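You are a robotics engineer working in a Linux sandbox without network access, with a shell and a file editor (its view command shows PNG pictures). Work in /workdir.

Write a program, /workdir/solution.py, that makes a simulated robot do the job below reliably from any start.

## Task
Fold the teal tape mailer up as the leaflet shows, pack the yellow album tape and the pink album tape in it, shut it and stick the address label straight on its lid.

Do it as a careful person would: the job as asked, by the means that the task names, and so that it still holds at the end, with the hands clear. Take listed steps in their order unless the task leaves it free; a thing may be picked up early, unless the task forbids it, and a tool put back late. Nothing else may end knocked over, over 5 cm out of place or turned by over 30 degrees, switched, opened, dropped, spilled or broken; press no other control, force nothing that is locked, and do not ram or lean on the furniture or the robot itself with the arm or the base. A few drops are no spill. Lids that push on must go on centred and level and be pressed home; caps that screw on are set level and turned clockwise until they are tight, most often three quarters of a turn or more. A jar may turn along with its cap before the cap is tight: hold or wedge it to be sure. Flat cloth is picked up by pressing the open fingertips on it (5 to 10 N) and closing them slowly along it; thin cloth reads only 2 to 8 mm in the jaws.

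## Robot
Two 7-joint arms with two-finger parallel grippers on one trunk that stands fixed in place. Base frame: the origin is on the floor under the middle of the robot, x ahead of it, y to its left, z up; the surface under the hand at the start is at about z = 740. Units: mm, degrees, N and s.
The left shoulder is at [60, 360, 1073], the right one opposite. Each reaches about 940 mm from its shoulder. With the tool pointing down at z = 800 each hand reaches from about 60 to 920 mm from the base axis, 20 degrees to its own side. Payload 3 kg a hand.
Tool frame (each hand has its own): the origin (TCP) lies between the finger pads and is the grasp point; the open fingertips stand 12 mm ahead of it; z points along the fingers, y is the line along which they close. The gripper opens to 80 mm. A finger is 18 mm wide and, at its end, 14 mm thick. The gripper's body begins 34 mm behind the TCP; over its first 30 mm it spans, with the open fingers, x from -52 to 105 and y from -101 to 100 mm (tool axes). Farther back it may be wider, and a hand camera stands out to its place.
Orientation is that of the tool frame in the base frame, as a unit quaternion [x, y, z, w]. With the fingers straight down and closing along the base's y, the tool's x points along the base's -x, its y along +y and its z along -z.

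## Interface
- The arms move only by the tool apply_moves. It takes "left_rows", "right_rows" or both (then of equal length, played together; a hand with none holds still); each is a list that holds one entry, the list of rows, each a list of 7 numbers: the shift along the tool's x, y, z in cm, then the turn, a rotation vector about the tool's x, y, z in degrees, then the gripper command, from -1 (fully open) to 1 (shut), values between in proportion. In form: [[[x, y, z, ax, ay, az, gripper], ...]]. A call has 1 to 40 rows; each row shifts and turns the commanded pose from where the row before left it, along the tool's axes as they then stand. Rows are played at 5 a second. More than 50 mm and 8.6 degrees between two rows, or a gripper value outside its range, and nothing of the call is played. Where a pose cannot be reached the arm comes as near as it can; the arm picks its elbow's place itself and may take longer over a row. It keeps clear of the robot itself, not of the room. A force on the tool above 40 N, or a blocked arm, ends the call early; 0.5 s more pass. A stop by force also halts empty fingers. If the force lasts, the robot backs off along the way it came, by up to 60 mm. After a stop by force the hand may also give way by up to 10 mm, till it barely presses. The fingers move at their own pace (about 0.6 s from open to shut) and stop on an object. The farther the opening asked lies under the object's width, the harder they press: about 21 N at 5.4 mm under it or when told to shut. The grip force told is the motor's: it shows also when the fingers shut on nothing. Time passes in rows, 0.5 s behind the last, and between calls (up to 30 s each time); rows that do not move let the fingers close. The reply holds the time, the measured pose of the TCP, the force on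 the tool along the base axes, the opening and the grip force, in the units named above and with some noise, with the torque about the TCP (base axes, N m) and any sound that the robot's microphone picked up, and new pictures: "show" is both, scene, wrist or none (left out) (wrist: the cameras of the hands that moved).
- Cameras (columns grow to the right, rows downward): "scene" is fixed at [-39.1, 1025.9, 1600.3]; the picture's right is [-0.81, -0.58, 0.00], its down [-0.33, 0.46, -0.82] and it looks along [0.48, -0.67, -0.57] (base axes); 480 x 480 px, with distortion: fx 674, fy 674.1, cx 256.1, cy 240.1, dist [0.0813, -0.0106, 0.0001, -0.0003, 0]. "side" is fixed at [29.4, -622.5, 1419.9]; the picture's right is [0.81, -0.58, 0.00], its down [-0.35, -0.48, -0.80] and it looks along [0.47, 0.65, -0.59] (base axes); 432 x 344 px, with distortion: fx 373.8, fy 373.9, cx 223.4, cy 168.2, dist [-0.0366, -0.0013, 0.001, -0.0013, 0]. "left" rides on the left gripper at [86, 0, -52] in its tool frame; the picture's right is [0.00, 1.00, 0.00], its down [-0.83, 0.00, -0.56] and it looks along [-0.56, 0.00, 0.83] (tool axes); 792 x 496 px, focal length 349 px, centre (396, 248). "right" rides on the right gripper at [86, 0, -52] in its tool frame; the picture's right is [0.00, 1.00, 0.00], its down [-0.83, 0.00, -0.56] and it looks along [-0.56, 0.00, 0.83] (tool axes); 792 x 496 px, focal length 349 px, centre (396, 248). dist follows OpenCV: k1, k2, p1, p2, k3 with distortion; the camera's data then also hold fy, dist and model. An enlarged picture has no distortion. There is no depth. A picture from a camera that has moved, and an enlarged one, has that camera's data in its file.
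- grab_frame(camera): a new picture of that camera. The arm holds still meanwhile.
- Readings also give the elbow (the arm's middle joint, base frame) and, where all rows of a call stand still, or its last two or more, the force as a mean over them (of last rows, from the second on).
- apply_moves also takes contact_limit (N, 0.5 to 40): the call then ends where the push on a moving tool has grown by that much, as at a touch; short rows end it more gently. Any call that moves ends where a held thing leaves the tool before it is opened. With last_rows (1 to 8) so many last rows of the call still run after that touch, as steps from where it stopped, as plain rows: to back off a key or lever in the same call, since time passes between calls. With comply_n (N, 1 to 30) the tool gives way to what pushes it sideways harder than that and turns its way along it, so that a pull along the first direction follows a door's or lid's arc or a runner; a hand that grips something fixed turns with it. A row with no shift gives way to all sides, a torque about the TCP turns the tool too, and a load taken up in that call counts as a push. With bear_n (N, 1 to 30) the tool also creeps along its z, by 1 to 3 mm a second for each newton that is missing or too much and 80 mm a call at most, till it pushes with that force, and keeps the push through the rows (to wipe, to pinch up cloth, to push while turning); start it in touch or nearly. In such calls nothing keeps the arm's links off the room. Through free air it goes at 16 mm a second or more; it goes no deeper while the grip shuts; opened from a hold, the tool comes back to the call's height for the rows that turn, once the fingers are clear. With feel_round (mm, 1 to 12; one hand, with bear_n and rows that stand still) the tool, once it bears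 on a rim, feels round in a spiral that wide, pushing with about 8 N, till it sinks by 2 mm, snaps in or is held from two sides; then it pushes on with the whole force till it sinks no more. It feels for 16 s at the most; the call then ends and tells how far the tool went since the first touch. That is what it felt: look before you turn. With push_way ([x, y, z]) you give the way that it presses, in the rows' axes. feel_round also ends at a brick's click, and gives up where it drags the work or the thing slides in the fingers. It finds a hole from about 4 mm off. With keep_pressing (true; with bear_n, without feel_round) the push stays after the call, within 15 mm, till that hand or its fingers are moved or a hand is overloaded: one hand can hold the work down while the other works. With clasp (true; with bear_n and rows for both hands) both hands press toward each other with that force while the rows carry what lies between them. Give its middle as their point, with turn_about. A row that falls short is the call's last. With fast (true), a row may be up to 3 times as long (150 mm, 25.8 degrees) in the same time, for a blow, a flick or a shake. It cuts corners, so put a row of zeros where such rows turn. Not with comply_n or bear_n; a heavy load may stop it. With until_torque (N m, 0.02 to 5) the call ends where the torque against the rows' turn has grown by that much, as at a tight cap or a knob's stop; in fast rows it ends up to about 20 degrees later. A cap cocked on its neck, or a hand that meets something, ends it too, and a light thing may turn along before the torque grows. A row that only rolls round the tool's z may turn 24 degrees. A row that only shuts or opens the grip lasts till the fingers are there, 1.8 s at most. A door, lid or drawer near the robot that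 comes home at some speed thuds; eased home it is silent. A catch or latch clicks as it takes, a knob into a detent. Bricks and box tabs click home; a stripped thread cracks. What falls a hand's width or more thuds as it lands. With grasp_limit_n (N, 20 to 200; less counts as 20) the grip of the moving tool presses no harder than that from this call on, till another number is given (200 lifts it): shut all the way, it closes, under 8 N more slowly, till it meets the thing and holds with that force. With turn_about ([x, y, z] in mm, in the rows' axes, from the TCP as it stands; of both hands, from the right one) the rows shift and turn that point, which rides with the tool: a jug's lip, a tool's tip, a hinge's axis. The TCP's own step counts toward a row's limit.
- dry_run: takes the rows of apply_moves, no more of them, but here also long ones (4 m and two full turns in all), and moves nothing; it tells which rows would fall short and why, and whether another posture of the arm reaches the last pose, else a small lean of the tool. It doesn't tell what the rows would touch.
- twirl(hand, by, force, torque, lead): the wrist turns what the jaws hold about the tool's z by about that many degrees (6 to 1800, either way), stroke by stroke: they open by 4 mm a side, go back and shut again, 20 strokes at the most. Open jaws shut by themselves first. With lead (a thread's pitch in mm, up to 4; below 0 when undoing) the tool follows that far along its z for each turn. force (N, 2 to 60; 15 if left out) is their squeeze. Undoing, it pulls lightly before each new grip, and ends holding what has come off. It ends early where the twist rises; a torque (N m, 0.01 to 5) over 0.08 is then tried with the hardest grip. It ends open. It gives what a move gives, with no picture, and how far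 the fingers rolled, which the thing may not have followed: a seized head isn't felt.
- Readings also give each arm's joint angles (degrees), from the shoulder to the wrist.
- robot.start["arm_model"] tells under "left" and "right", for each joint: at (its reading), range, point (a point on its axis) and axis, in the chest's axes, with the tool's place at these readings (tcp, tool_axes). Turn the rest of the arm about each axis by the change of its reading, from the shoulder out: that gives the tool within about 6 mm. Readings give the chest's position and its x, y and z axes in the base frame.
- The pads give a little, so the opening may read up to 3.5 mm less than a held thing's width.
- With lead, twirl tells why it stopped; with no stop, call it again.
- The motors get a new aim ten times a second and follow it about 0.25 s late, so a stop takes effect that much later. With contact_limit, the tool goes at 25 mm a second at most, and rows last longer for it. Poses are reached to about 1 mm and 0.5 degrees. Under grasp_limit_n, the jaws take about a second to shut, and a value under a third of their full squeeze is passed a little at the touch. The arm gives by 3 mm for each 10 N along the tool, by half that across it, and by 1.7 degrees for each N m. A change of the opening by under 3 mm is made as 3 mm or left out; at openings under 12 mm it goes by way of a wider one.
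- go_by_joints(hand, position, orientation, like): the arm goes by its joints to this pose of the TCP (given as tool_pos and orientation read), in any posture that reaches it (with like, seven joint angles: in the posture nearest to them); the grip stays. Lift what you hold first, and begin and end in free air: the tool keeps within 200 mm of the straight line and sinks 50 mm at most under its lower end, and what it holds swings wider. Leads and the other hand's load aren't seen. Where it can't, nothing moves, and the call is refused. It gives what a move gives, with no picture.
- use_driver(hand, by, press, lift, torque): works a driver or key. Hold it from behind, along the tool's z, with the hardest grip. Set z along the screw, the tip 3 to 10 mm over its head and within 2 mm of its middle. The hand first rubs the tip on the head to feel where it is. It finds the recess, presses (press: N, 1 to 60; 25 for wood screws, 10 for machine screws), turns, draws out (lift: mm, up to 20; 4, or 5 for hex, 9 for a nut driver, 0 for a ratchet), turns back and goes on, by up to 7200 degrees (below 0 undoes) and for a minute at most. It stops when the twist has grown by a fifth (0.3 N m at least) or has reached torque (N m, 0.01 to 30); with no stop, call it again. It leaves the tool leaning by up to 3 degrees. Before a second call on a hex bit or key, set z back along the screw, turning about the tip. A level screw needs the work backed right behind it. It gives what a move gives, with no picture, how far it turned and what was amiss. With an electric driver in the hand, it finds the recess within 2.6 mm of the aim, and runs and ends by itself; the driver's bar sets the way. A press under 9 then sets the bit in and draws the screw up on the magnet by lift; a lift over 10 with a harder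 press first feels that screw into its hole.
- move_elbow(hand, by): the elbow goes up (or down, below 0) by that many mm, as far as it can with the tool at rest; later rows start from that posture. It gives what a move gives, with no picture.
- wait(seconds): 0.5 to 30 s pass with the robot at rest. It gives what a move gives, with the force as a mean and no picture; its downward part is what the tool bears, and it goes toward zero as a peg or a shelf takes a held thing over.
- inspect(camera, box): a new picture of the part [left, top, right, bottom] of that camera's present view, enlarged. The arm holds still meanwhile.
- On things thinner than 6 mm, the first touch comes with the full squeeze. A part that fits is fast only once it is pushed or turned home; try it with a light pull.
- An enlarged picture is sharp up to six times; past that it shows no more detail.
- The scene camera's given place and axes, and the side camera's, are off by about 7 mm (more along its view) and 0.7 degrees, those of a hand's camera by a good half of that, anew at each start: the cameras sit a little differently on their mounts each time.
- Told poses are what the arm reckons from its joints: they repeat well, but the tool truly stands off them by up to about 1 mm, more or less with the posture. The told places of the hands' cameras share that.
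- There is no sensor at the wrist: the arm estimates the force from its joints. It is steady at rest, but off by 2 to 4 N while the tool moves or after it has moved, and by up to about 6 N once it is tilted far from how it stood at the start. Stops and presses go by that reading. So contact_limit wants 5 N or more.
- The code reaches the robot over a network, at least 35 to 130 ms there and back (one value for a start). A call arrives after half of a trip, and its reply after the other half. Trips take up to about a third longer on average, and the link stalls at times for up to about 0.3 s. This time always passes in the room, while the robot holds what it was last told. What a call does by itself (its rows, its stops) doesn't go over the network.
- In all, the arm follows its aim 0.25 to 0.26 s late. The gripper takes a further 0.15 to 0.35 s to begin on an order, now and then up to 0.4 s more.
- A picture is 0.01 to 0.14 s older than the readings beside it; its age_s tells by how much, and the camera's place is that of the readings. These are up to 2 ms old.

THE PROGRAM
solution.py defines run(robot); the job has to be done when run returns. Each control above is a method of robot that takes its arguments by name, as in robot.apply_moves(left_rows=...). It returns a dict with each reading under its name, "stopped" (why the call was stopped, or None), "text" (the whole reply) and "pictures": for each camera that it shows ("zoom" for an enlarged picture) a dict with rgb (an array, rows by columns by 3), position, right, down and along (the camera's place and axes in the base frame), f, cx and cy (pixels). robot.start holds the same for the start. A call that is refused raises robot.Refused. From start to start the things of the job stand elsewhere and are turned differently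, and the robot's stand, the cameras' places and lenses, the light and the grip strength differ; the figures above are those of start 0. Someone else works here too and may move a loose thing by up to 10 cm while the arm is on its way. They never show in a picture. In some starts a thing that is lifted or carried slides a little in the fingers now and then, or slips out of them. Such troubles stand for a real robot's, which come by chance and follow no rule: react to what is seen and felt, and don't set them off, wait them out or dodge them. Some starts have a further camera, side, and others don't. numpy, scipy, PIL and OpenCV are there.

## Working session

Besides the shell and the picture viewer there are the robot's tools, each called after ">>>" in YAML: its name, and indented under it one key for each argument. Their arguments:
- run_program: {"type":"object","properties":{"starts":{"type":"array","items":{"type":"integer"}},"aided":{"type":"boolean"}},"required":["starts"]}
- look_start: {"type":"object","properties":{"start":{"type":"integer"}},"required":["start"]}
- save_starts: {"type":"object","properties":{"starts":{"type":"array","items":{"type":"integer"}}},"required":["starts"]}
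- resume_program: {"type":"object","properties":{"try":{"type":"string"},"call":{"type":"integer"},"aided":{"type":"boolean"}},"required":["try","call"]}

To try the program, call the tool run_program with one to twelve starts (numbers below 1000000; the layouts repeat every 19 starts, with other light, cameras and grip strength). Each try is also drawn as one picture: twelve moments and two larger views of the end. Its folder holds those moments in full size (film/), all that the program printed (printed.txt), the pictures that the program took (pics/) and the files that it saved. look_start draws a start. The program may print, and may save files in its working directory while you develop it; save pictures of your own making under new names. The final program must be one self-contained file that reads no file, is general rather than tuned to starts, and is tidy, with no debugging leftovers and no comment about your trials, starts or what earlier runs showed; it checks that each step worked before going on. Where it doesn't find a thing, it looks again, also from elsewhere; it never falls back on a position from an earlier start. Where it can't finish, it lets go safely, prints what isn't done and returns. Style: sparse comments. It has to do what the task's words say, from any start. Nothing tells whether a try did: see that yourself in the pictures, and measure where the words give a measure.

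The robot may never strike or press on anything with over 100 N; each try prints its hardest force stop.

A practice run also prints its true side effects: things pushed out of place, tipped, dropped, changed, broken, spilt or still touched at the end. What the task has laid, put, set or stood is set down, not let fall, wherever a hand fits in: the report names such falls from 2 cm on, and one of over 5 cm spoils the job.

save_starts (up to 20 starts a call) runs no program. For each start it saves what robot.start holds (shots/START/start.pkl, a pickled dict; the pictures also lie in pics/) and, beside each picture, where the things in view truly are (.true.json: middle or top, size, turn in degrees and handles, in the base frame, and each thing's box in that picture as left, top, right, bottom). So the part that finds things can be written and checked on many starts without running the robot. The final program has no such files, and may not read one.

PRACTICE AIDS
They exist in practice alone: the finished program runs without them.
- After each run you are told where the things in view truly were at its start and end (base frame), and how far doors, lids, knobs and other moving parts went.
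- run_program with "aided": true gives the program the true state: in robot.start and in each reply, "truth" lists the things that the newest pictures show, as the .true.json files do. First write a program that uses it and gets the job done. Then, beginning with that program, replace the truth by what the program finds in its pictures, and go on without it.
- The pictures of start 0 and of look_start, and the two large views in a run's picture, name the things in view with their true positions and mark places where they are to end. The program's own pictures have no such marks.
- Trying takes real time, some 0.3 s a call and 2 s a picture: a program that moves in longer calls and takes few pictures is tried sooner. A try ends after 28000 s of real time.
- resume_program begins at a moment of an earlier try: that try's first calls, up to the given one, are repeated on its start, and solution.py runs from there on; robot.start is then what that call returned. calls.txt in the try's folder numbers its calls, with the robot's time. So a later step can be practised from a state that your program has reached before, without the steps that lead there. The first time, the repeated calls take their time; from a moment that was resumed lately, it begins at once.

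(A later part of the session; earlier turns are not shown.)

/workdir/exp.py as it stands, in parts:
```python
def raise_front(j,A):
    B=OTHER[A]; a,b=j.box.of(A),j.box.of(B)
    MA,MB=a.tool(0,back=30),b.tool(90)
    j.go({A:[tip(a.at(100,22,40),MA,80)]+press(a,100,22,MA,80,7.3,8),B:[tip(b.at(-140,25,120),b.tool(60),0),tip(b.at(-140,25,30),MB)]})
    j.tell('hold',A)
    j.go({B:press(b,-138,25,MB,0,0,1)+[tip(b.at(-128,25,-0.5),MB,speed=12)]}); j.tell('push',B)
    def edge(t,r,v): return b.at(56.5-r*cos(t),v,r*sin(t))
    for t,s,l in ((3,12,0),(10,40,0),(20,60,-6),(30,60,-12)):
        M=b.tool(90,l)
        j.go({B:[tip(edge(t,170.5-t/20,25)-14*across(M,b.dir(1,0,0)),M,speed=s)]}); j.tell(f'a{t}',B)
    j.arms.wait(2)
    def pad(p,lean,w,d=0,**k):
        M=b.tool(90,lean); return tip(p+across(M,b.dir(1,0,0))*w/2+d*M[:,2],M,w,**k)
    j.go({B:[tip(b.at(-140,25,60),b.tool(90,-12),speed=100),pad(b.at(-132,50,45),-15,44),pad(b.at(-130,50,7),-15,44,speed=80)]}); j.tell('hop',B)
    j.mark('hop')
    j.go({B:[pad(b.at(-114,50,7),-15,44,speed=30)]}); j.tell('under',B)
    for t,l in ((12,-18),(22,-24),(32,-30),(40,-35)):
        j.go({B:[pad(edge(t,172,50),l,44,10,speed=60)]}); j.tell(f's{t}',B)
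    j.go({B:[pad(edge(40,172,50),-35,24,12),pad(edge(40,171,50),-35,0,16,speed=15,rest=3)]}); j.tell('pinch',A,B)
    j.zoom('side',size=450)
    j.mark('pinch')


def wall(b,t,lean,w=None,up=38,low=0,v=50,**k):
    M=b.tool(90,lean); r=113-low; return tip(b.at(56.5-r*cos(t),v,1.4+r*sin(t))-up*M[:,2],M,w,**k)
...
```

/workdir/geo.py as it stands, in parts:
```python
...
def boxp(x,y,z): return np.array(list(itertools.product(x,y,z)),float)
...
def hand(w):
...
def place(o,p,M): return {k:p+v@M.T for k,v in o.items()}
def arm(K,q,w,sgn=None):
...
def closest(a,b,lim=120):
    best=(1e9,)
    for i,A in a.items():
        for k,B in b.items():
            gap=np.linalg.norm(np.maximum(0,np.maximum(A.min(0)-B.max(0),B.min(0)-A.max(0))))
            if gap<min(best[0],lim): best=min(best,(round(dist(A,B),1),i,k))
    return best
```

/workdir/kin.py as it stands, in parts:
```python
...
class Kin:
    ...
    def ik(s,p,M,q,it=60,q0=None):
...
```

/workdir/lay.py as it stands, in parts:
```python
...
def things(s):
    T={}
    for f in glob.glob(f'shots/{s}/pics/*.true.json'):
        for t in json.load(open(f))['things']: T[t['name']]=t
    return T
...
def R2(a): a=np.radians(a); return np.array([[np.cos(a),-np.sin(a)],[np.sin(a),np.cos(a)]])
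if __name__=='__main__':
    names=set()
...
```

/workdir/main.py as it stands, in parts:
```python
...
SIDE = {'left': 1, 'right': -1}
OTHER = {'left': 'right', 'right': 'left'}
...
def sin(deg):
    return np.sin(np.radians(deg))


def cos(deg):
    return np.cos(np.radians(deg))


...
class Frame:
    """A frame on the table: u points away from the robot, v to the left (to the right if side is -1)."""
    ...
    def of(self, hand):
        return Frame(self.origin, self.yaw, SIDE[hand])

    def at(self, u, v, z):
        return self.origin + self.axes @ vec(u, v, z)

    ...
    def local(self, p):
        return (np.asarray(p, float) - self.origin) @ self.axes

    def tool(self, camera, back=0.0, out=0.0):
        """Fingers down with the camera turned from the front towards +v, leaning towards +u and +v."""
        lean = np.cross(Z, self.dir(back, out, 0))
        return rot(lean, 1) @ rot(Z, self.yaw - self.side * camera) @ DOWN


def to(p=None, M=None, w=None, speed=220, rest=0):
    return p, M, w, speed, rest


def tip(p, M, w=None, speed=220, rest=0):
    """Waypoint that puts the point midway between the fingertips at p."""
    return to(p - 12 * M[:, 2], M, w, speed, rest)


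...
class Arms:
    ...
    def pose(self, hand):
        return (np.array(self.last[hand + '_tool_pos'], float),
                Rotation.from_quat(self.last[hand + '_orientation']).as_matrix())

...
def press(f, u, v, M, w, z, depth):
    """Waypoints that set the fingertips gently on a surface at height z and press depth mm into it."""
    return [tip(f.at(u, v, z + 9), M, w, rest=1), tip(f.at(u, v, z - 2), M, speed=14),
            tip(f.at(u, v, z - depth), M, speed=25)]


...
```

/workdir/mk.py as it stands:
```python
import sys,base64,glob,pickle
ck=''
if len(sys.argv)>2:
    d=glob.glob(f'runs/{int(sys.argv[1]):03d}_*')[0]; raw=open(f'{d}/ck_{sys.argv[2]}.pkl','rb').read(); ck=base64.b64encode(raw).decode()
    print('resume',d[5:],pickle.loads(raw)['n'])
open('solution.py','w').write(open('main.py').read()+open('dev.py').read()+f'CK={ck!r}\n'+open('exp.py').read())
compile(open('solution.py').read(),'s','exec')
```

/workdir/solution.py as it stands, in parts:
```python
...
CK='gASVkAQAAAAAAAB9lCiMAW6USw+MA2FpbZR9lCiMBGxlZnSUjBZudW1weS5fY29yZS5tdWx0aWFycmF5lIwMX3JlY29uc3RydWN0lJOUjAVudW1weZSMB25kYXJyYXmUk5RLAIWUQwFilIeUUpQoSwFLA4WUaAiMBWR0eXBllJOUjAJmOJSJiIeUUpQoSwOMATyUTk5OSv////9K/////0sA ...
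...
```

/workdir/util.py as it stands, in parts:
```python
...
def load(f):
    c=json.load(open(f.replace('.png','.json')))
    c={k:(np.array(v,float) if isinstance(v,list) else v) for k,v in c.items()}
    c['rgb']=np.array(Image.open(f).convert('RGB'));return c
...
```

```bash
cd /workdir; cat > mock.py <<'E'
import pickle,sys,numpy as np
from geo import *
from lay import things,R2
XE={0:365}
def obstacles(s):
    T=things(s);O={}
    def put(n,P,t):
        P=np.array(P,float);O[n]=np.c_[P[:,:2]@R2(t['yaw']).T+t['centre'][:2],P[:,2]]
    for n,t in T.items():
        if 'leaflet' in n:
            sg=np.sign(np.sin(np.radians(-t['yaw'])))
            put(n[:6],[(a,sg*b,z) for a in(-210,210) for b,z in((-96,740),(96,740),(70,1005),(96,1005))],t)
        elif n in('label feeder','tape holder') or 'album' in n or 'tube' in n:
            a,c=t['size'][:2]
            if t['tilt']==90: c=t['size'][2]
            put(n[:8],boxp((-a/2,a/2),(-c/2,c/2),t['foot_top_z']),t)
    if 'label fe' not in O:
        t=T['address label']; put('label fe',boxp((-60,60),(-20,98),(740,815)),t)
    O['stand']=boxp((-100,165),(-450,450),(600,762))
    return O,T
class Mock:
    Refused=Exception
    def __init__(s,layout,every=2):
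        s.start=pickle.load(open(f'/workdir/shots/{layout}/start.pkl','rb'));s.O,s.T=obstacles(layout);s.start['truth']=list(s.T.values())
        s.K={h:Kin(h,s.start) for h in('left','right')};s.q={h:k.at.copy() for h,k in s.K.items()};s.w={h:80 for h in s.K}
        s.cmd={h:(np.array(s.start[h+'_tool_pos']),R.from_quat(s.start[h+'_orientation']).as_matrix()) for h in s.K}
        s.t=0;s.log=[];s.every=every;s.tag='';s.extra={}
    def reply(s):
        r=dict(stopped=None,text='',clock=s.t,truth=s.start['truth'],pictures={})
        for h in s.K:
            p,M=s.cmd[h];r.update({h+'_tool_pos':p,h+'_orientation':R.from_matrix(M).as_quat(),h+'_width':max(s.w[h],2.8),h+'_force':[0,0,0],h+'_joint angles':s.q[h]})
        return r
    def apply_moves(s,**k):
        rows={h:k[h+'_rows'][0] for h in s.K if h+'_rows' in k};n=len(next(iter(rows.values())));worst={}
        def note(key,v,what):
            if v<worst.get(key,(1e9,))[0]: worst[key]=(v,what)
        A={h:arm(s.K[h],s.q[h],s.w[h]) for h in s.K}
        for i in range(n):
            for h,rr in rows.items():
                p,M=s.cmd[h];r=np.array(rr[i]);s.cmd[h]=(p+M@r[:3]*10,M@R.from_rotvec(r[3:6],degrees=True).as_matrix());s.w[h]=40*(1-r[6])
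                s.q[h],e=s.K[h].ik(*s.cmd[h],s.q[h],25)
                if e>2e-3: note('reach '+h,-e*300,'')
                m=np.minimum(s.q[h]-s.K[h].rng[:,0],s.K[h].rng[:,1]-s.q[h]);note('joint '+h,m.min()*3,f'j{m.argmin()+1}')
            if i%s.every==0 or i==n-1:
                for h in rows:
                    A[h]=arm(s.K[h],s.q[h],s.w[h]);c=closest(A[h],{**s.O,**s.extra},30)
                    if len(c)>1: note('obst '+h,c[0],c[1]+'-'+c[2])
                    z=min((v[:,2].min()-740,n_) for n_,v in A[h].items() if n_[0]!='f');note('table '+h,z[0],z[1])
                c=closest(A['left'],A['right'],40)
                if len(c)>1: note('arms',c[0],c[1]+'-'+c[2])
        s.t+=n/5+.6;s.log.append((s.tag,worst));return s.reply()
    def wait(s,seconds): s.t+=seconds;return s.reply()
    def __getattr__(s,k): return lambda **kw:s.reply()
def go(layout,src,lim=15,show=True):
    g={};exec(src,g);m=Mock(layout)
    def tell(self,tag,*h):
        m.log[:]=[(t or tag,w) for t,w in m.log]
    g['Job'].tell=tell;g['Job'].mark=lambda *a:None;g['Job'].zoom=lambda *a,**k:None;g['print']=lambda *a,**k:None;g['MOCK']=m
    g['run'](m);out={}
    for t,w in m.log:
        for k,(v,what) in w.items():
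            if v<lim and v<out.get((t,k),(1e9,))[0]: out[t,k]=(v,what)
    return f'{layout} t{m.t:.0f}: '+'; '.join(f'{t} {k} {what} {v:.0f}' for (t,k),(v,what) in out.items())
if __name__=='__main__':
    from multiprocessing import Pool
    src=open('main.py').read()+open('dev.py').read()+"CK=''\n"+open(sys.argv[1]).read()
    L=[int(a) for a in sys.argv[2:]] or range(19)
    with Pool(2) as p:
        for r in p.starmap(go,[(l,src) for l in L]): print(r)
E
python3 - <<'E'
s=open('exp.py').read()
s=s[:s.index('def wall(')].replace("pad(edge(40,172,50),-35,24,12),pad(edge(40,171,50),-35,0,16,speed=15,rest=3)","pad(edge(40,172,50),-35,40,24,speed=40),pad(edge(40,172,50),-35,20,24),pad(edge(40,171,50),-35,0,24,speed=15,rest=3)").replace(',50,',',60,').replace(',50)',',60)')
s+='''
def wall(b,t,lean,w=None,up=38,low=0,v=60,**k):
    M=b.tool(90,lean); r=113-low; return tip(b.at(56.5-r*cos(t),v,1.4+r*sin(t))-up*M[:,2],M,w,**k)
def grip(w): return to(w=w)
def stand_front(j,A):
    B=OTHER[A]; a,b=j.box.of(A),j.box.of(B)
    j.go({B:[wall(b,t,l,up=40,speed=80) for t,l in ((22,-25),(12,-12),(6,0))]}); j.tell('W',A,B)
    j.go({B:[wall(b,0,0,up=25,speed=12)]},contact_limit=6); j.tell('touch',A,B)
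    p,M=j.arms.pose(B); j.up=b.local(p)[2]-12-1.4+1 if 'MOCK' not in globals() else 38; print(j.up)
    MA=a.tool(0,30)
    j.go({A:[tip(a.at(105,22,40),MA),tip(a.at(60,140,150),a.tool(30))],B:[wall(b,0,0,up=j.up+2)]}); j.tell('free',A,B)
def slide(j,B,goal):
    j.box=goal
    j.go({B:[wall(goal.of(B),0,0,up=j.up+2,speed=90),wall(goal.of(B),0,0,up=j.up)]}); j.tell('slid',B)
def page(j,A):
    B=OTHER[A]; a,b=j.box.of(A),j.box.of(B); MA=a.tool(20,15); up=j.up
    j.go({A:[tip(a.at(150,60,120),MA,50),tip(a.at(240,35,50),MA)]+press(a,240,35,MA,50,7.3,7)}); j.tell('lid',A,B)
    j.mark('lid')
    for t,l in ((10,0),(25,0),(40,0),(55,-5),(70,-10),(85,-18),(100,-22)):
        j.go({B:[wall(b,t,l,up=up,speed=90)]}); j.tell(f'T{t}',B)
    j.go({B:[wall(b,100,-22,up=up,low=5,speed=20)]}); j.tell('load',B)
    j.go({A:[tip(a.at(245,45,40),MA),tip(a.at(215,110,170),MA),tip(a.at(50,280,280),a.tool(45))]}); j.tell('off',B)
    for t,l in ((112,-5),(125,10),(138,22)):
        j.go({B:[wall(b,t-7,l-8,up=up,low=4,speed=90),wall(b,t,l,up=up,low=3,speed=90)]}); j.tell(f'T{t}',B)
    j.arms.wait(5); j.zoom('side',size=450)
    j.mark('over')
    for t,l,lo in ((120,0,0),(100,-20,0),(80,-30,0),(60,-30,0),(40,-22,0),(20,-10,0),(4,0,0)):
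        j.go({B:[wall(b,t,l,up=up,low=lo,speed=120)]}); j.tell(f'T{t}',B)
    j.go({B:[wall(b,0,0,up=up,speed=15)]}); j.tell('T0',B)
    j.zoom('side',size=450)
    j.mark('turned')
def experiment(j):
    j.truebox(); A='left' if j.box.yaw+j.box.origin[1]/8>0 else 'right'
    x,y=j.box.origin[:2]
    raise_front(j,A); stand_front(j,A); slide(j,OTHER[A],Frame((max(375,min(x-30,470)),y*.6,740),0)); page(j,A)
'''
open('exp.py','w').write(s)
E
time python3 mock.py exp.py
```

```text
0 t64: hold obst left body-mailer 13; T100 arms l5p-body 9; load arms l5p-body 8; off obst left body-mailer 0
1 t65: W arms l5p-l6 10; touch arms l5p-l6 10; free arms l5p-l6 9; T100 arms l5p-body 7; load arms l5p-body 6
2 t64: 
3 t64: lid obst right body-pickup 8; off obst right body-pickup 0
4 t64: T100 arms body-l5p 11; load arms body-l5p 11; off obst right body-pickup 0
5 t64: hop obst right body-stand 10; under obst right body-stand 10; load arms l5p-body 15; off obst left body-mailer 9
6 t65: pinch joint left j6 7
7 t65: T100 arms body-l5p 9; load arms body-l5p 9
8 t64: off obst left body-mailer 10
9 t64: hop obst left body-stand 10; under obst left body-stand 10
10 t65: pinch joint right j6 3; W joint right j5 0; W arms l5p-l6 10; W reach right  -33; touch reach right  -32; touch joint right j5 0; touch arms l5p-l6 0; free reach right  -28; free joint right j5 0; free arms l5p-l6 1; slid reach right  -22; slid joint right j5 0; slid arms body-l6 0; lid arms body-l6 4; T10 reach right  -8; T10 joint right j5 0; T10 arms l5p-l6 14; T25 reach right  -26; T25 joint right j5 0; T40 reach right  -47; T40 joint right j5 0; T55 reach right  -43; T55 joint right j5 0; T70 reach right  -33; T70 joint right j5 0; T85 reach right  -12; T85 joint right j5 0; T100 joint right j5 0; load joint right j5 0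; T112 reach right  -90; T112 joint right j5 0; T125 reach right  -191; T125 joint right j5 0; T138 reach right  -267; T138 joint right j5 0; T120 reach right  -222; T120 joint right j5 0; T100 reach right  -80; T80 joint right j5 0; T60 joint right j7 0; T20 joint right j5 0; T4 joint right j5 0; T4 reach right  -1; T0 joint right j5 0
11 t64: T100 arms l5p-body 12; load arms l5p-body 11
12 t65: W arms l5p-l6 8; touch arms l5p-l6 8; free arms l5p-l6 8; T85 arms l5p-body 14; T100 arms l5p-body 4; load arms l5p-body 4
13 t64: 
14 t65: s40 joint left j6 12; pinch joint left j6 6; W joint left j5 0; W arms l6-l5p 0; W reach left  -18; touch reach left  -17; touch joint left j5 0; touch arms l6-l5p 0; free reach left  -13; free joint left j5 0; free arms l6-l5p 0; slid reach left  -6; slid joint left j5 0; lid arms l6-body 2; T10 joint left j7 0; T10 reach left  -3; T25 reach left  -20; T25 joint left j6 0; T40 reach left  -39; T40 joint left j6 0; T55 reach left  -37; T55 joint left j6 0; T70 reach left  -32; T70 joint left j6 0; T85 reach left  -15; T85 joint left j6 0; T100 joint left j5 0; load joint left j7 0; T112 reach left  -73; T112 joint left j6 0; T125 reach left  -162; T125 joint left j5 0; T138 reach left  -233; T138 joint left j5 0; T120 reach left  -190; T120 joint left j5 0; T100 reach left  -65; T80 joint left j7 1; T60 joint left j7 1; T20 joint left j7 1; T4 joint left j7 1; T0 joint left j7 1
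15 t65: hop obst left body-stand 14; T138 obst left body-mailer 10; T120 obst left body-mailer 14
16 t64: T100 arms l5p-body 8; load arms l5p-body 8
17 t64: T100 arms l5p-body 7; load arms l5p-body 7
18 t64: 
real	0m13.119s
user	0m21.446s
sys	0m0.479s
```

```bash
cd /workdir; python3 mk.py
```

```text
(no output)
```

>>> run_program:
  starts: [0]
  aided: true

```text
start 0: the program ran to its end; ended at 66 s after 43 calls; force stops 0; side effects: tape mailer front is still touched; picture: runs/030_start0/film.png
truly, at the start (base frame, mm): teal tape mailer middle [568.0, 45.0, 741.0], turned -91.0 degrees; yellow album tape middle [468.0, -349.0, 783.0], turned -136.0 degrees; teal tape mailer inside top [572.0, 45.0, 743.0], turned -91.0 degrees; pink album tape middle [516.0, -400.0, 783.0], turned -136.0 degrees; address label middle [470.0, 382.0, 815.0], turned -85.0 degrees; teal tape mailer left wall top middle [572.0, 198.0, 741.0], turned to 0.0 degrees (shut 90.0, open 0.0); teal tape mailer left outer wall middle [571.0, 164.0, 741.0], turned to -0.0 degrees (shut 90.0, open 0.0); teal tape mailer left inner wall middle [573.0, 231.0, 741.0], turned to 0.0 degrees (shut 90.0, open 0.0); teal tape mailer left back ear middle [657.0, 153.0, 741.0], turned to 0.0 degrees (shut 90.0, open 0.0); teal tape mailer left front ear middle [485.0, 156.0, 741.0], turned to -0.0 degrees (shut 90.0, open 0.0); tape holder middle [492.0, -375.0, 751.0], turned -136.0 degrees; teal tape mailer left lid wing middle [744.0, 140.0, 741.0], turned to 0.0 degrees (shut 90.0, open 0.0); mailer leaflet middle [766.0, 390.0, 873.0], turned -88.0 degrees; teal tape mailer back wall middle [656.0, 43.0, 741.0], turned to -0.0 degrees (shut 90.0, open 0.0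); label feeder middle [508.0, 385.0, 777.0], turned -85.0 degrees; teal tape mailer front wall middle [482.0, 47.0, 741.0], turned to 0.0 degrees (shut 90.0, open 0.0)
truly, at the end (base frame, mm): teal tape mailer middle [472.0, 26.0, 743.0], turned -90.0 degrees; yellow album tape middle [468.0, -349.0, 783.0], turned -136.0 degrees; teal tape mailer inside top [476.0, 26.0, 744.0], turned -90.0 degrees; pink album tape middle [516.0, -400.0, 783.0], turned -136.0 degrees; address label middle [470.0, 382.0, 815.0], turned -85.0 degrees; teal tape mailer right front ear middle [414.0, -84.0, 773.0], turned to 0.0 degrees (shut 90.0, open 0.0); teal tape mailer front wall middle [415.0, 26.0, 774.0], turned to 88.4 degrees (shut 90.0, open 0.0); teal tape mailer right outer wall middle [471.0, -93.0, 743.0], turned to 0.3 degrees (shut 90.0, open 0.0); teal tape mailer right wall top middle [471.0, -127.0, 743.0], turned to -0.0 degrees (shut 90.0, open 0.0); teal tape mailer right inner wall middle [471.0, -160.0, 743.0], turned to -0.0 degrees (shut 90.0, open 0.0); teal tape mailer right back ear middle [555.0, -84.0, 753.0], turned to 0.2 degrees (shut 90.0, open 0.0); teal tape mailer back wall middle [556.0, 26.0, 754.0], turned to 24.2 degrees (shut 90.0, open 0.0); teal tape mailer left front ear middle [415.0, 136.0, 773.0], turned to 0.0 degrees (shut 90.0, open 0.0); teal tape mailer left outer wall middle [472.0, 145.0, 743.0], turned to 0.3 degrees (shut 90.0, open 0.0); teal tape mailer left back ear middle [555.0, 136.0, 753.0], turned to 0.2 degrees (shut 90.0, open 0.0); teal tape mailer right lid wing middle [635.0, -74.0, 788.0], turned to 0.2 degrees (shut 90.0, open 0.0)
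truly, parts that move: teal tape mailer left wall top turns from 90 (shut) to 0 (open) degrees: 0 at the start, 0 to 0 on the way, -0 at the end; teal tape mailer left outer wall turns from 90 (shut) to 0 (open) degrees: -0 at the start, -0.9 to 0.6 on the way, 0.3 at the end; teal tape mailer left inner wall turns from 90 (shut) to 0 (open) degrees: 0 at the start, 0 to 0 on the way, -0 at the end; teal tape mailer left back ear turns from 90 (shut) to 0 (open) degrees: 0 at the start, 0 to 0.2 on the way, 0.2 at the end; teal tape mailer left front ear turns from 90 (shut) to 0 (open) degrees: -0 at the start, -0 to -0 on the way, 0 at the end; teal tape mailer left lid wing turns from 90 (shut) to 0 (open) degrees: 0 at the start, 0 to 0.2 on the way, 0.2 at the end; teal tape mailer back wall turns from 90 (shut) to 0 (open) degrees: -0 at the start, -0 to 65 on the way, 24.2 at the end; teal tape mailer front wall turns from 90 (shut) to 0 (open) degrees: 0 at the start, 0 to 88.6 on the way, 88.4 at the end
 R(-52.2,-60.4,116.2) F(-2,-1,-1) w44.4 box(14,-1,40) y0 t37 bw=34 fw=5 lid=4
pinch #14 t24 L(102.7,21.2,8.6) F(-3,2,20) w79.8 R(-58.2,-59.6,91.2) F(8,3,-0) w3.6 box(11,-1,38) y0 t32 bw=26 fw=18 lid=6
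[ck pinch #15]
W #16 t26 L(101.9,21.4,7.4) F(-3,3,20) w79.8 R(-55.2,-59.3,55.1) F(2,2,1) w2.9 box(3,-1,13) y0 t11 bw=11 fw=77
touch #17 t29 L(101.9,21.3,7.7) F(-0,0,3) w79.9 R(-56.8,-60.0,33.2) F(1,1,1) w2.9 box(2,-1,2) y0 t0 fw=89
32.80000000000005
free #18 t32 L(62.4,138.1,157.5) F(-1,-0,0) w79.9 R(-56.8,-59.9,36.4) F(0,1,-1) w2.9 box(1,-1,3) y0 t2 bw=7 fw=88
slid #19 t34 R(-56.4,-60.4,35.3) F(-0,-1,1) w2.9 box(1,-1,3) y0 t1 bw=8 fw=88
lid #20 t37 L(242.9,33.1,8.6) F(-0,0,3) w49.8 R(-56.3,-60.4,34.9) F(1,0,2) w2.9 box(1,-1,2) y0 t1 bw=3 fw=88 lid=-3
[ck lid #20]
T10 #21 t38 R(-54.7,-60.6,54.1) F(1,-0,-0) w2.9 box(2,-1,12) y0 t11 bw=11 fw=79
T25 #22 t39 R(-45.3,-61.0,82.3) F(-1,-1,-1) w2.9 box(7,-2,29) y0 t23 bw=18 fw=68 lid=4
T40 #23 t40 R(-30.1,-60.6,107.1) F(-2,0,1) w2.9 box(18,-1,46) y0 t32 bw=23 fw=59 lid=7 tuck=2
T55 #24 t41 R(-11.5,-60.2,126.3) F(-4,-0,-1) w2.9 box(34,-1,59) y0 t40 bw=27 fw=46 lid=9 tuck=4
T70 #25 t42 R(11.6,-60.3,140.1) F(-2,-0,-1) w2.9 box(56,-1,69) y0 t45 bw=29 fw=36 lid=11 tuck=5
T85 #26 t43 R(36.0,-60.5,145.1) F(-4,-2,1) w2.9 box(77,-1,69) y1 t55 bw=38 fw=20 lid=15 tuck=2
T100 #27 t44 R(63.9,-60.3,143.3) F(-3,-2,2) w2.9 box(95,-1,61) y1 t68 bw=61 fw=2 lid=7
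load #28 t45 R(62.9,-60.1,139.0) F(-3,-1,3) w2.9 box(95,0,57) y1 t68 bw=65 fw=2 lid=3
off #29 t48 R(64.2,-60.9,136.9) F(0,-0,-0) w2.9 box(117,-2,68) y0 t44 bw=34 fw=25
T112 #30 t49 R(95.8,-59.7,135.2) F(1,0,-0) w2.9 box(139,-1,64) y0 t45 bw=37 fw=40
T125 #31 t50 R(126.2,-60.5,123.2) F(-2,-1,-2) w2.9 box(160,-2,50) y0 t47 bw=42 fw=52
T138 #32 t51 R(150.5,-60.0,104.9) F(-2,-4,2) w2.9 box(182,-1,39) y0 t40 bw=40 fw=72
[ck over #34]
T120 #35 t58 R(114.3,-61.0,131.9) F(0,0,-1) w2.9 box(155,-2,60) y0 t45 bw=38 fw=45
T100 #36 t59 R(65.1,-60.5,143.3) F(1,-0,-2) w2.9 box(119,-2,76) y0 t42 bw=31 fw=29
T80 #37 t60 R(21.1,-60.2,141.8) F(-0,0,-0) w2.9 box(81,-2,78) y0 t39 bw=28 fw=22
T60 #38 t61 R(-15.9,-60.8,128.5) F(0,0,-1) w2.9 box(46,-2,67) y0 t37 bw=28 fw=24
T40 #39 t62 R(-41.6,-60.9,104.7) F(-0,-2,0) w2.9 box(18,-2,43) y0 t34 bw=31 fw=34
T20 #40 t63 R(-54.8,-60.4,73.7) F(0,-1,-0) w2.9 box(4,-1,22) y0 t21 bw=25 fw=59
T4 #41 t64 R(-56.0,-59.7,43.6) F(-1,-1,2) w2.9 box(2,-1,7) y0 t5 bw=24 fw=84
T0 #42 t66 R(-56.2,-60.1,35.5) F(-2,-2,2) w2.9 box(1,-1,3) y0 t1 bw=24 fw=88
[ck turned #43]
```

```bash
cd /workdir; python3 - <<'E'
s=open('main.py').read()
s=s.replace("                for h in rows:\n                    self.aim[h] = self.pose(h)","                for h in SIDE if self.last['stopped'] else rows:\n                    self.aim[h] = self.pose(h)")
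open('main.py','w').write(s)
s=open('exp.py').read()
s=s.replace("def experiment(j):\n","def experiment(j):\n    if CK:\n        stand_front(j,'left'); slide(j,'right',Frame((470,27,740),0)); page(j,'left'); return\n")
open('exp.py','w').write(s)
E
python3 mk.py 30 pinch
```

```text
resume 030_start0 15
```

>>> resume_program:
  try: "030_start0"
  call: 15
  aided: true

```text
start 0: the program ran to its end; ended at 67 s after 28 calls; force stops 0; side effects: tape mailer front is still touched; picture: runs/031_start0/film.png
truly, at the start (base frame, mm): teal tape mailer middle [568.0, 45.0, 741.0], turned -91.0 degrees; yellow album tape middle [468.0, -349.0, 783.0], turned -136.0 degrees; teal tape mailer inside top [572.0, 45.0, 743.0], turned -91.0 degrees; pink album tape middle [516.0, -400.0, 783.0], turned -136.0 degrees; address label middle [470.0, 382.0, 815.0], turned -85.0 degrees; teal tape mailer left wall top middle [572.0, 198.0, 741.0], turned to 0.0 degrees (shut 90.0, open 0.0); teal tape mailer left outer wall middle [571.0, 164.0, 741.0], turned to -0.0 degrees (shut 90.0, open 0.0); teal tape mailer left inner wall middle [573.0, 231.0, 741.0], turned to 0.0 degrees (shut 90.0, open 0.0); teal tape mailer left back ear middle [657.0, 153.0, 741.0], turned to 0.0 degrees (shut 90.0, open 0.0); teal tape mailer left front ear middle [485.0, 156.0, 741.0], turned to -0.0 degrees (shut 90.0, open 0.0); tape holder middle [492.0, -375.0, 751.0], turned -136.0 degrees; teal tape mailer left lid wing middle [744.0, 140.0, 741.0], turned to 0.0 degrees (shut 90.0, open 0.0); mailer leaflet middle [766.0, 390.0, 873.0], turned -88.0 degrees; teal tape mailer back wall middle [656.0, 43.0, 741.0], turned to -0.0 degrees (shut 90.0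, open 0.0); label feeder middle [508.0, 385.0, 777.0], turned -85.0 degrees; teal tape mailer front wall middle [482.0, 47.0, 741.0], turned to 0.0 degrees (shut 90.0, open 0.0)
truly, at the end (base frame, mm): teal tape mailer middle [472.0, 26.0, 743.0], turned -90.0 degrees; yellow album tape middle [468.0, -349.0, 783.0], turned -136.0 degrees; teal tape mailer inside top [476.0, 26.0, 744.0], turned -90.0 degrees; pink album tape middle [516.0, -400.0, 783.0], turned -136.0 degrees; address label middle [470.0, 382.0, 815.0], turned -85.0 degrees; teal tape mailer right front ear middle [415.0, -84.0, 773.0], turned to 0.0 degrees (shut 90.0, open 0.0); teal tape mailer front wall middle [415.0, 26.0, 774.0], turned to 88.5 degrees (shut 90.0, open 0.0); teal tape mailer right outer wall middle [472.0, -93.0, 743.0], turned to 0.2 degrees (shut 90.0, open 0.0); teal tape mailer right wall top middle [472.0, -127.0, 743.0], turned to -0.0 degrees (shut 90.0, open 0.0); teal tape mailer right back ear middle [541.0, -84.0, 768.0], turned to 0.1 degrees (shut 90.0, open 0.0); teal tape mailer back wall middle [542.0, 26.0, 769.0], turned to 65.2 degrees (shut 90.0, open 0.0); teal tape mailer right inner wall middle [472.0, -160.0, 743.0], turned to -0.0 degrees (shut 90.0, open 0.0); teal tape mailer left front ear middle [415.0, 136.0, 773.0], turned to 0.0 degrees (shut 90.0, open 0.0); teal tape mailer right lid wing middle [579.0, -73.0, 847.0], turned to 0.1 degrees (shut 90.0, open 0.0); teal tape mailer lid middle [579.0, 26.0, 846.0], turned to 0.2 degrees (shut 90.0, open 0.0); teal tape mailer left outer wall middle [472.0, 145.0, 743.0], turned to 0.0 degrees (shut 90.0, open 0.0)
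truly, parts that move: teal tape mailer left wall top turns from 90 (shut) to 0 (open) degrees: 0 at the start, 0 to 0 on the way, -0 at the end; teal tape mailer left outer wall turns from 90 (shut) to 0 (open) degrees: -0 at the start, -0.9 to 0.6 on the way, 0 at the end; teal tape mailer left inner wall turns from 90 (shut) to 0 (open) degrees: 0 at the start, 0 to 0 on the way, 0 at the end; teal tape mailer left back ear turns from 90 (shut) to 0 (open) degrees: 0 at the start, 0 to 0.1 on the way, 0.1 at the end; teal tape mailer left front ear turns from 90 (shut) to 0 (open) degrees: -0 at the start, -0 to -0 on the way, 0 at the end; teal tape mailer left lid wing turns from 90 (shut) to 0 (open) degrees: 0 at the start, 0 to 0.2 on the way, 0.2 at the end; teal tape mailer back wall turns from 90 (shut) to 0 (open) degrees: -0 at the start, -0 to 136.5 on the way, 65.2 at the end; teal tape mailer front wall turns from 90 (shut) to 0 (open) degrees: 0 at the start, -31.2 to 88.6 on the way, 88.5 at the end
W #16 t26 L(102.0,21.1,7.3) F(-3,2,19) w79.8 R(-55.3,-59.5,55.2) F(2,2,1) w2.9 box(3,-1,13) y0 t11 bw=11 fw=76
touch #17 t29 L(101.9,21.1,7.7) F(-1,-0,2) w79.9 R(-56.9,-59.8,33.3) F(1,2,1) w2.9 box(1,-1,2) y0 t0 fw=89
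32.899999999999956
free #18 t32 L(61.2,139.1,149.0) F(-1,0,0) w79.9 R(-56.4,-60.1,36.3) F(1,2,-1) w2.9 box(1,-1,3) y0 t2 bw=7 fw=88
slid #19 t34 R(-56.4,-60.0,34.7) F(-1,-0,0) w2.9 box(1,-1,2) y0 t1 bw=7 fw=89
lid #20 t37 L(241.6,33.3,7.3) F(-6,2,17) w49.6 R(-56.4,-59.9,35.2) F(2,-0,1) w2.9 box(2,-1,3) y0 t1 bw=3 fw=88 lid=-2
[ck lid #20]
T10 #21 t38 R(-54.4,-60.0,54.2) F(2,0,-0) w2.9 box(3,-1,12) y0 t11 bw=11 fw=78
T25 #22 t40 R(-45.9,-60.7,82.3) F(-2,-0,-1) w2.9 box(6,-1,29) y0 t23 bw=19 fw=67 lid=4
T40 #23 t41 R(-30.9,-60.3,106.4) F(-8,-3,1) w2.9 box(14,-1,42) y0 t37 bw=31 fw=55 lid=6
T55 #24 t42 R(-12.4,-60.2,126.8) F(-5,-2,2) w2.9 box(24,-1,51) y0 t51 bw=46 fw=36 lid=5
T70 #25 t43 R(11.7,-60.4,140.0) F(-4,-3,2) w2.9 box(38,-1,57) y0 t67 bw=64 fw=15 lid=3
T85 #26 t44 R(36.4,-60.1,145.3) F(-2,-2,3) w2.9 box(52,-1,59) y0 t83 bw=82 fw=-9
T100 #27 t45 R(63.9,-59.9,143.3) F(-2,-0,2) w2.9 box(68,-1,58) y0 t98 bw=98 fw=-29
load #28 t46 R(64.6,-59.9,142.6) F(-0,-2,10) w2.9 box(68,-1,57) y0 t99 bw=99 fw=-31
off #29 t49 R(64.4,-59.7,142.4) F(-0,-3,11) w2.9 box(68,-1,57) y0 t99 bw=99 fw=-31
T112 #30 t50 R(97.2,-59.7,138.6) F(0,-3,6) w2.9 box(80,-1,55) y0 t111 bw=111 fw=-26
T125 #31 t51 R(127.9,-59.7,126.9) F(2,-1,6) w2.9 box(92,-1,49) y0 t124 bw=123 fw=-24
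T138 #32 t52 R(152.6,-59.9,108.2) F(1,-2,5) w2.9 box(99,-1,41) y0 t137 bw=136 fw=-25 row=-2
[ck over #34]
T120 #35 t59 R(113.9,-60.0,132.0) F(0,-0,0) w2.9 box(86,-1,51) y0 t119 bw=119 fw=-28
T100 #36 t61 R(65.5,-60.3,143.6) F(-1,-0,4) w2.9 box(70,-1,58) y0 t97 bw=97 fw=-26
T80 #37 t62 R(21.8,-59.8,140.8) F(-0,0,-1) w2.9 box(55,-1,59) y0 t72 bw=71 fw=-11
T60 #38 t62 R(-15.2,-60.1,128.9) F(-0,0,1) w2.9 box(28,-1,52) y0 t61 bw=66
T40 #39 t63 R(-41.5,-60.3,105.6) F(0,-1,0) w2.9 box(13,-1,39) y0 t41 bw=65 fw=27
T20 #40 t64 R(-54.1,-59.6,72.8) F(-2,-2,2) w2.9 box(5,0,22) y0 t21 bw=65 fw=59
T4 #41 t65 R(-55.6,-59.4,43.0) F(0,-1,0) w2.9 box(2,0,6) y0 t5 bw=65 fw=85
T0 #42 t66 R(-55.6,-60.1,35.5) F(1,-0,0) w2.9 box(2,-1,3) y0 t1 bw=65 fw=88
[ck turned #43]
```

```bash
cd /workdir; python3 - <<'E'
s=open('exp.py').read()
s=s[:s.index('def experiment')]
open('s1.py','w').write(s)
s+='''
def experiment(j):
    B='right'; b=j.box.of(B); up=j.up
    for t,l in ((144,26),(150,30),(155,33)):
        j.go({B:[wall(b,t,l,up=up,low=3,speed=60)]}); j.tell(f'T{t}',B)
    j.arms.wait(6); j.tell('w',B); j.zoom('side',size=450)
    for t,l,lo in ((138,20,2),(120,0,0),(100,-20,0),(80,-30,0),(60,-30,0),(40,-22,0),(20,-10,0),(4,0,0)):
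        j.go({B:[wall(b,t,l,up=up,low=lo,speed=120)]}); j.tell(f'T{t}',B)
    j.go({B:[wall(b,0,0,up=up-1,speed=15)]}); j.tell('T0',B)
    j.arms.wait(10); j.tell('w',B)
    j.zoom('side',size=450)
    j.mark('turned')
'''
open('exp.py','w').write(s)
E
python3 mk.py 31 over
```

```text
resume 031_start0 34
```

>>> resume_program:
  try: "031_start0"
  call: 34
  aided: true

```text
start 0: the program ran to its end; ended at 87 s after 16 calls; force stops 0; side effects: tape mailer front is still touched; picture: runs/032_start0/film.png
truly, at the start (base frame, mm): teal tape mailer middle [568.0, 45.0, 741.0], turned -91.0 degrees; yellow album tape middle [468.0, -349.0, 783.0], turned -136.0 degrees; teal tape mailer inside top [572.0, 45.0, 743.0], turned -91.0 degrees; pink album tape middle [516.0, -400.0, 783.0], turned -136.0 degrees; address label middle [470.0, 382.0, 815.0], turned -85.0 degrees; teal tape mailer left wall top middle [572.0, 198.0, 741.0], turned to 0.0 degrees (shut 90.0, open 0.0); teal tape mailer left outer wall middle [571.0, 164.0, 741.0], turned to -0.0 degrees (shut 90.0, open 0.0); teal tape mailer left inner wall middle [573.0, 231.0, 741.0], turned to 0.0 degrees (shut 90.0, open 0.0); teal tape mailer left back ear middle [657.0, 153.0, 741.0], turned to 0.0 degrees (shut 90.0, open 0.0); teal tape mailer left front ear middle [485.0, 156.0, 741.0], turned to -0.0 degrees (shut 90.0, open 0.0); tape holder middle [492.0, -375.0, 751.0], turned -136.0 degrees; teal tape mailer left lid wing middle [744.0, 140.0, 741.0], turned to 0.0 degrees (shut 90.0, open 0.0); mailer leaflet middle [766.0, 390.0, 873.0], turned -88.0 degrees; teal tape mailer back wall middle [656.0, 43.0, 741.0], turned to -0.0 degrees (shut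 90.0, open 0.0); label feeder middle [508.0, 385.0, 777.0], turned -85.0 degrees; teal tape mailer front wall middle [482.0, 47.0, 741.0], turned to 0.0 degrees (shut 90.0, open 0.0)
truly, at the end (base frame, mm): teal tape mailer middle [472.0, 27.0, 742.0], turned -90.0 degrees; yellow album tape middle [468.0, -349.0, 783.0], turned -136.0 degrees; teal tape mailer inside top [476.0, 27.0, 744.0], turned -90.0 degrees; pink album tape middle [516.0, -400.0, 783.0], turned -136.0 degrees; address label middle [470.0, 382.0, 815.0], turned -85.0 degrees; teal tape mailer right front ear middle [415.0, -83.0, 772.0], turned to 0.0 degrees (shut 90.0, open 0.0); teal tape mailer front wall middle [415.0, 27.0, 773.0], turned to 89.2 degrees (shut 90.0, open 0.0); teal tape mailer right outer wall middle [472.0, -92.0, 742.0], turned to 0.2 degrees (shut 90.0, open 0.0); teal tape mailer right wall top middle [472.0, -126.0, 742.0], turned to -0.0 degrees (shut 90.0, open 0.0); teal tape mailer right back ear middle [539.0, -83.0, 769.0], turned to 0.2 degrees (shut 90.0, open 0.0); teal tape mailer back wall middle [540.0, 26.0, 770.0], turned to 69.0 degrees (shut 90.0, open 0.0); teal tape mailer right inner wall middle [471.0, -160.0, 742.0], turned to -0.0 degrees (shut 90.0, open 0.0); teal tape mailer right lid wing middle [559.0, -73.0, 853.0], turned to 0.4 degrees (shut 90.0, open 0.0); teal tape mailer lid middle [559.0, 26.0, 853.0], turned to 12.6 degrees (shut 90.0, open 0.0); teal tape mailer left front ear middle [415.0, 137.0, 772.0], turned to 0.0 degrees (shut 90.0, open 0.0); teal tape mailer left outer wall middle [472.0, 146.0, 742.0], turned to 0.0 degrees (shut 90.0, open 0.0)
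truly, parts that move: teal tape mailer left wall top turns from 90 (shut) to 0 (open) degrees: 0 at the start, 0 to 0 on the way, -0 at the end; teal tape mailer left outer wall turns from 90 (shut) to 0 (open) degrees: -0 at the start, -0.7 to 0.6 on the way, 0 at the end; teal tape mailer left inner wall turns from 90 (shut) to 0 (open) degrees: 0 at the start, 0 to 0 on the way, 0 at the end; teal tape mailer left back ear turns from 90 (shut) to 0 (open) degrees: 0 at the start, 0 to 0.1 on the way, 0.1 at the end; teal tape mailer left front ear turns from 90 (shut) to 0 (open) degrees: -0 at the start, -0 to -0 on the way, 0 at the end; teal tape mailer left lid wing turns from 90 (shut) to 0 (open) degrees: 0 at the start, 0 to 0.2 on the way, 0.2 at the end; teal tape mailer back wall turns from 90 (shut) to 0 (open) degrees: -0 at the start, -0 to 140.2 on the way, 69 at the end; teal tape mailer front wall turns from 90 (shut) to 0 (open) degrees: 0 at the start, -44.9 to 89.2 on the way, 89.2 at the end
T144 #35 t59 R(163.4,-60.0,101.6) F(3,-2,11) w2.9 box(104,-1,41) y0 t144 bw=139 fw=-27 lid=6 row=-3
T150 #36 t60 R(174.5,-60.2,94.9) F(7,-3,17) w2.9 box(109,-1,41) y0 t152 bw=140 fw=-30 lid=12 rbe=-2 row=-3
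T155 #37 t61 R(177.2,-60.7,80.5) F(2,-2,6) w2.9 box(105,-1,42) y0 t167 bw=140 fw=-42 lid=27 rbe=-4 row=-2
w #38 t67 R(176.1,-60.6,77.6) F(1,-2,6) w2.9 box(103,-1,42) y0 t170 bw=140 fw=-45 lid=29 rbe=-5
T138 #40 t68 R(151.5,-60.4,106.2) F(-0,-1,0) w2.9 box(95,-1,45) y0 t145 bw=135 fw=-34 lid=13 rbe=-2
T120 #41 t70 R(114.3,-60.2,132.3) F(0,0,1) w2.9 box(87,-1,51) y0 t119 bw=118 fw=-28 lid=13
T100 #42 t71 R(65.3,-59.6,143.8) F(0,-1,2) w2.9 box(73,0,58) y0 t94 bw=94 fw=-23 lid=13
T80 #43 t72 R(21.2,-59.6,141.3) F(1,-0,-2) w2.9 box(52,0,59) y0 t74 bw=71 fw=-14 lid=13
T60 #44 t72 R(-15.3,-59.8,128.2) F(-1,-1,2) w2.9 box(28,0,51) y0 t61 bw=69 lid=13
T40 #45 t74 R(-41.2,-59.7,105.1) F(-0,2,1) w2.9 box(14,0,39) y0 t41 bw=69 fw=27 lid=13
T20 #46 t74 R(-54.4,-59.6,73.3) F(0,0,2) w2.9 box(5,0,22) y0 t21 bw=69 fw=58 lid=13
T4 #47 t76 R(-54.9,-59.8,42.8) F(-0,-1,1) w2.9 box(3,-1,6) y0 t5 bw=69 fw=84 lid=13
T0 #48 t77 R(-55.8,-60.0,34.2) F(-0,-1,1) w2.9 box(2,0,2) y0 t1 bw=69 fw=89 lid=13
w #49 t87 R(-55.7,-59.9,34.3) F(-0,-1,1) w2.9 box(2,0,2) y0 t1 bw=69 fw=89 lid=13
[ck turned #50]
```

```bash
cd /workdir
cat > card.py <<'E'
import numpy as np,cv2
from scipy.spatial.transform import Rotation as R
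from scipy.spatial import ConvexHull
def _T(p,ax,deg):
    M=R.from_rotvec(np.array(ax,float)*np.radians(deg)).as_matrix();T=np.eye(4);T[:3,:3]=M;p=np.array([*p,1.4]);T[:3,3]=p-M@p;return T
def panels(f,**a):
    g=lambda k:a.get(k,0);o={}
    def put(n,T,P):
        Q=np.array([(u,v,z,1) for u,v in P for z in(0,2.8)],float)@T.T;o[n]=np.array([f.at(*q[:3]) for q in Q])
    rect=lambda a,b,c,d:[(a,c),(a,d),(b,d),(b,c)]
    F=_T((56.5,0),(0,1,0),g('t'));put('floor',F,rect(-56.5,56.5,-88,88))
    FW=F@_T((-56.5,0),(0,1,0),g('fw'));put('fw',FW,rect(-117.5,-58,-85.5,85.5))
    BW=F@_T((56.5,0),(0,-1,0),g('bw'));put('bw',BW,rect(58,117,-85.5,85.5))
    LD=BW@_T((117,0),(0,-1,0),g('lid'));put('lid',LD,rect(118,227,-77.5,77.5))
    put('tuck',LD@_T((227,0),(0,-1,0),g('tuck')),[(228,-73),(275,-73),(282.5,-60),(282.5,60),(275,73),(228,73)])
    for s,c in((1,'l'),(-1,'r')):
        m=lambda P:[(u,s*v) for u,v in P];H=lambda v,k:_T((0,s*v),(s,0,0),g(c+k))
        E=[(60,85),(60,137),(100,137),(115.5,113),(115.5,85)]
        put(c+'fe',FW@H(84,'fe'),m([(-u,v) for u,v in E]));put(c+'be',BW@H(84,'be'),m(E))
        put(c+'w',LD@H(76,'w'),m([(120,78),(140,115),(165,129),(203,129),(221,78)]))
        O=F@H(88,'o');put(c+'o',O,m(rect(-58,58,89,149)));T=O@H(149.5,'t');put(c+'t',T,m(rect(-54,54,150,155.5)))
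        put(c+'i',T@H(156,'i'),m([(-54,157),(54,157),(51,215.5),(39,218),(-39,218),(-51,215.5)]))
    return o
def draw(parts,centre,az,el,sc=1.0,size=400):
    d=np.array([np.cos(np.radians(el))*np.cos(np.radians(az)),np.cos(np.radians(el))*np.sin(np.radians(az)),-np.sin(np.radians(el))])
    r=np.cross(d,[0,0,1]);r/=np.linalg.norm(r);w=np.cross(d,r);im=np.full((size,size,3),255,np.uint8);zb=np.full((size,size),1e9);yy,xx=np.mgrid[:size,:size]
    for P,col in parts:
        Q=(P-centre)@np.array([r,w,d]).T*sc+[size/2,size/2,0];H=ConvexHull(Q,qhull_options='QJ')
        for t,e in zip(H.simplices,H.equations):
            if e[2]>-1e-3: continue
            m=np.zeros((size,size),np.uint8);cv2.fillConvexPoly(m,np.round(Q[t,:2]).astype(np.int32),1);k=m>0
            z=np.clip(-(e[0]*xx[k]+e[1]*yy[k]+e[3])/e[2],Q[t,2].min(),Q[t,2].max());n=z<zb[k];i=(yy[k][n],xx[k][n]);zb[i]=z[n]
            im[i]=np.array(col)*(0.45+0.55*abs(e[:3]@[.35,.55,.76]))
    return im
E
cat > t3.py <<'E'
from geo import *
from main import *
from card import panels,draw
import itertools
f=Frame((470,27,740),0)
def H(p,M,w): return place(hand(w),p-12*M[:,2],M)
anch=H(f.at(-56.5,-60,35),f.of('right').tool(90),3)
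# back ear: finger behind the ear tip, then pushed forward along v=const
for pos,ang in (((92,128,38),dict(bw=65)),((60,122,38),dict(bw=75,lbe=40)),((30,112,38),dict(bw=85,lbe=70)),((25,100,38),dict(bw=80,lbe=88))):
    P=panels(f,fw=90,**ang);P.pop('lbe');res=[]
    for c,b,o in itertools.product((0,20,45,70,90),(-30,-15,0),(0,15,25,35)):
        h=H(f.at(*pos),f.tool(c,b,o),0);d=closest(h,{**P,**{'A'+k:v for k,v in anch.items()}},40)
        low=min(v[:,2].min() for k,v in h.items() if k[0]!='f')-740; far=max(v[v[:,2]<820][:,1].max() for v in h.values() if (v[:,2]<820).any())-27
        res.append((min(d[0],low,40),c,b,o,d[1:],round(far)))
    print(pos); [print('  ',r) for r in sorted(res,key=lambda r:-r[0])[:9]]
E
python3 t3.py
```

```text
(92, 128, 38)
   (np.float64(15.8), 45, -30, 15, ('body', 'lw'), 228)
   (np.float64(13.3), 70, 0, 35, ('body', 'lw'), 261)
   (np.float64(13.2), 20, -30, 15, ('f-u', 'lw'), 245)
   (np.float64(12.2), 70, -30, 25, ('cam', 'li'), 254)
   (np.float64(12.2), 90, 0, 35, ('body', 'lw'), 261)
   (np.float64(11.888485189270114), 90, -15, 35, ('body', 'lw'), 262)
   (np.float64(11.7), 20, -15, 35, ('f-u', 'lw'), 273)
   (np.float64(11.7), 45, -15, 25, ('body', 'lw'), 239)
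   (np.float64(10.506978931485833), 70, -15, 35, ('cam', 'li'), 259)
(60, 122, 38)
   (np.float64(20.0), 20, -15, 35, ('cam', 'lfe'), 267)
   (np.float64(17.5), 45, -15, 25, ('body', 'lw'), 233)
   (np.float64(16.6), 20, -15, 25, ('cam', 'lfe'), 245)
   (np.float64(13.7), 20, -15, 15, ('cam', 'lfe'), 232)
   (np.float64(13.4), 45, 0, 35, ('body', 'lw'), 254)
   (np.float64(12.8), 70, 0, 35, ('body', 'lw'), 255)
   (np.float64(9.4), 45, -15, 15, ('body', 'lw'), 225)
   (np.float64(9.0), 20, -15, 0, ('body', 'lw'), 175)
   (np.float64(8.7), 45, -15, 35, ('cam', 'li'), 238)
(30, 112, 38)
   (np.float64(17.5), 45, -15, 25, ('body', 'fw'), 223)
   (np.float64(13.1), 45, 0, 35, ('body', 'lw'), 244)
   (np.float64(11.3), 20, 0, 35, ('body', 'lw'), 257)
   (np.float64(10.0), 45, -15, 15, ('body', 'lw'), 215)
   (np.float64(9.4), 20, -15, 15, ('cam', 'lfe'), 222)
   (np.float64(8.9), 20, -15, 25, ('cam', 'lfe'), 235)
   (np.float64(8.7), 45, -15, 35, ('cam', 'li'), 228)
   (np.float64(7.6), 20, -15, 0, ('cam', 'lfe'), 165)
   (np.float64(7.3), 70, 0, 35, ('body', 'lw'), 245)
(25, 100, 38)
   (np.float64(16.6), 45, -15, 25, ('body', 'fw'), 211)
   (np.float64(16.3), 0, 0, 35, ('body', 'li'), 243)
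   (np.float64(16.1), 20, 0, 35, ('body', 'li'), 245)
   (np.float64(16.0), 0, 0, 25, ('l7', 'lw'), 221)
   (np.float64(14.8), 45, 0, 35, ('body', 'lw'), 232)
   (np.float64(14.7), 20, 0, 25, ('l7', 'lw'), 222)
   (np.float64(12.2), 45, -15, 15, ('body', 'lw'), 203)
   (np.float64(12.1), 0, 0, 0, ('l7', 'lw'), 126)
   (np.float64(11.4), 0, 0, 15, ('l7', 'lw'), 209)
```

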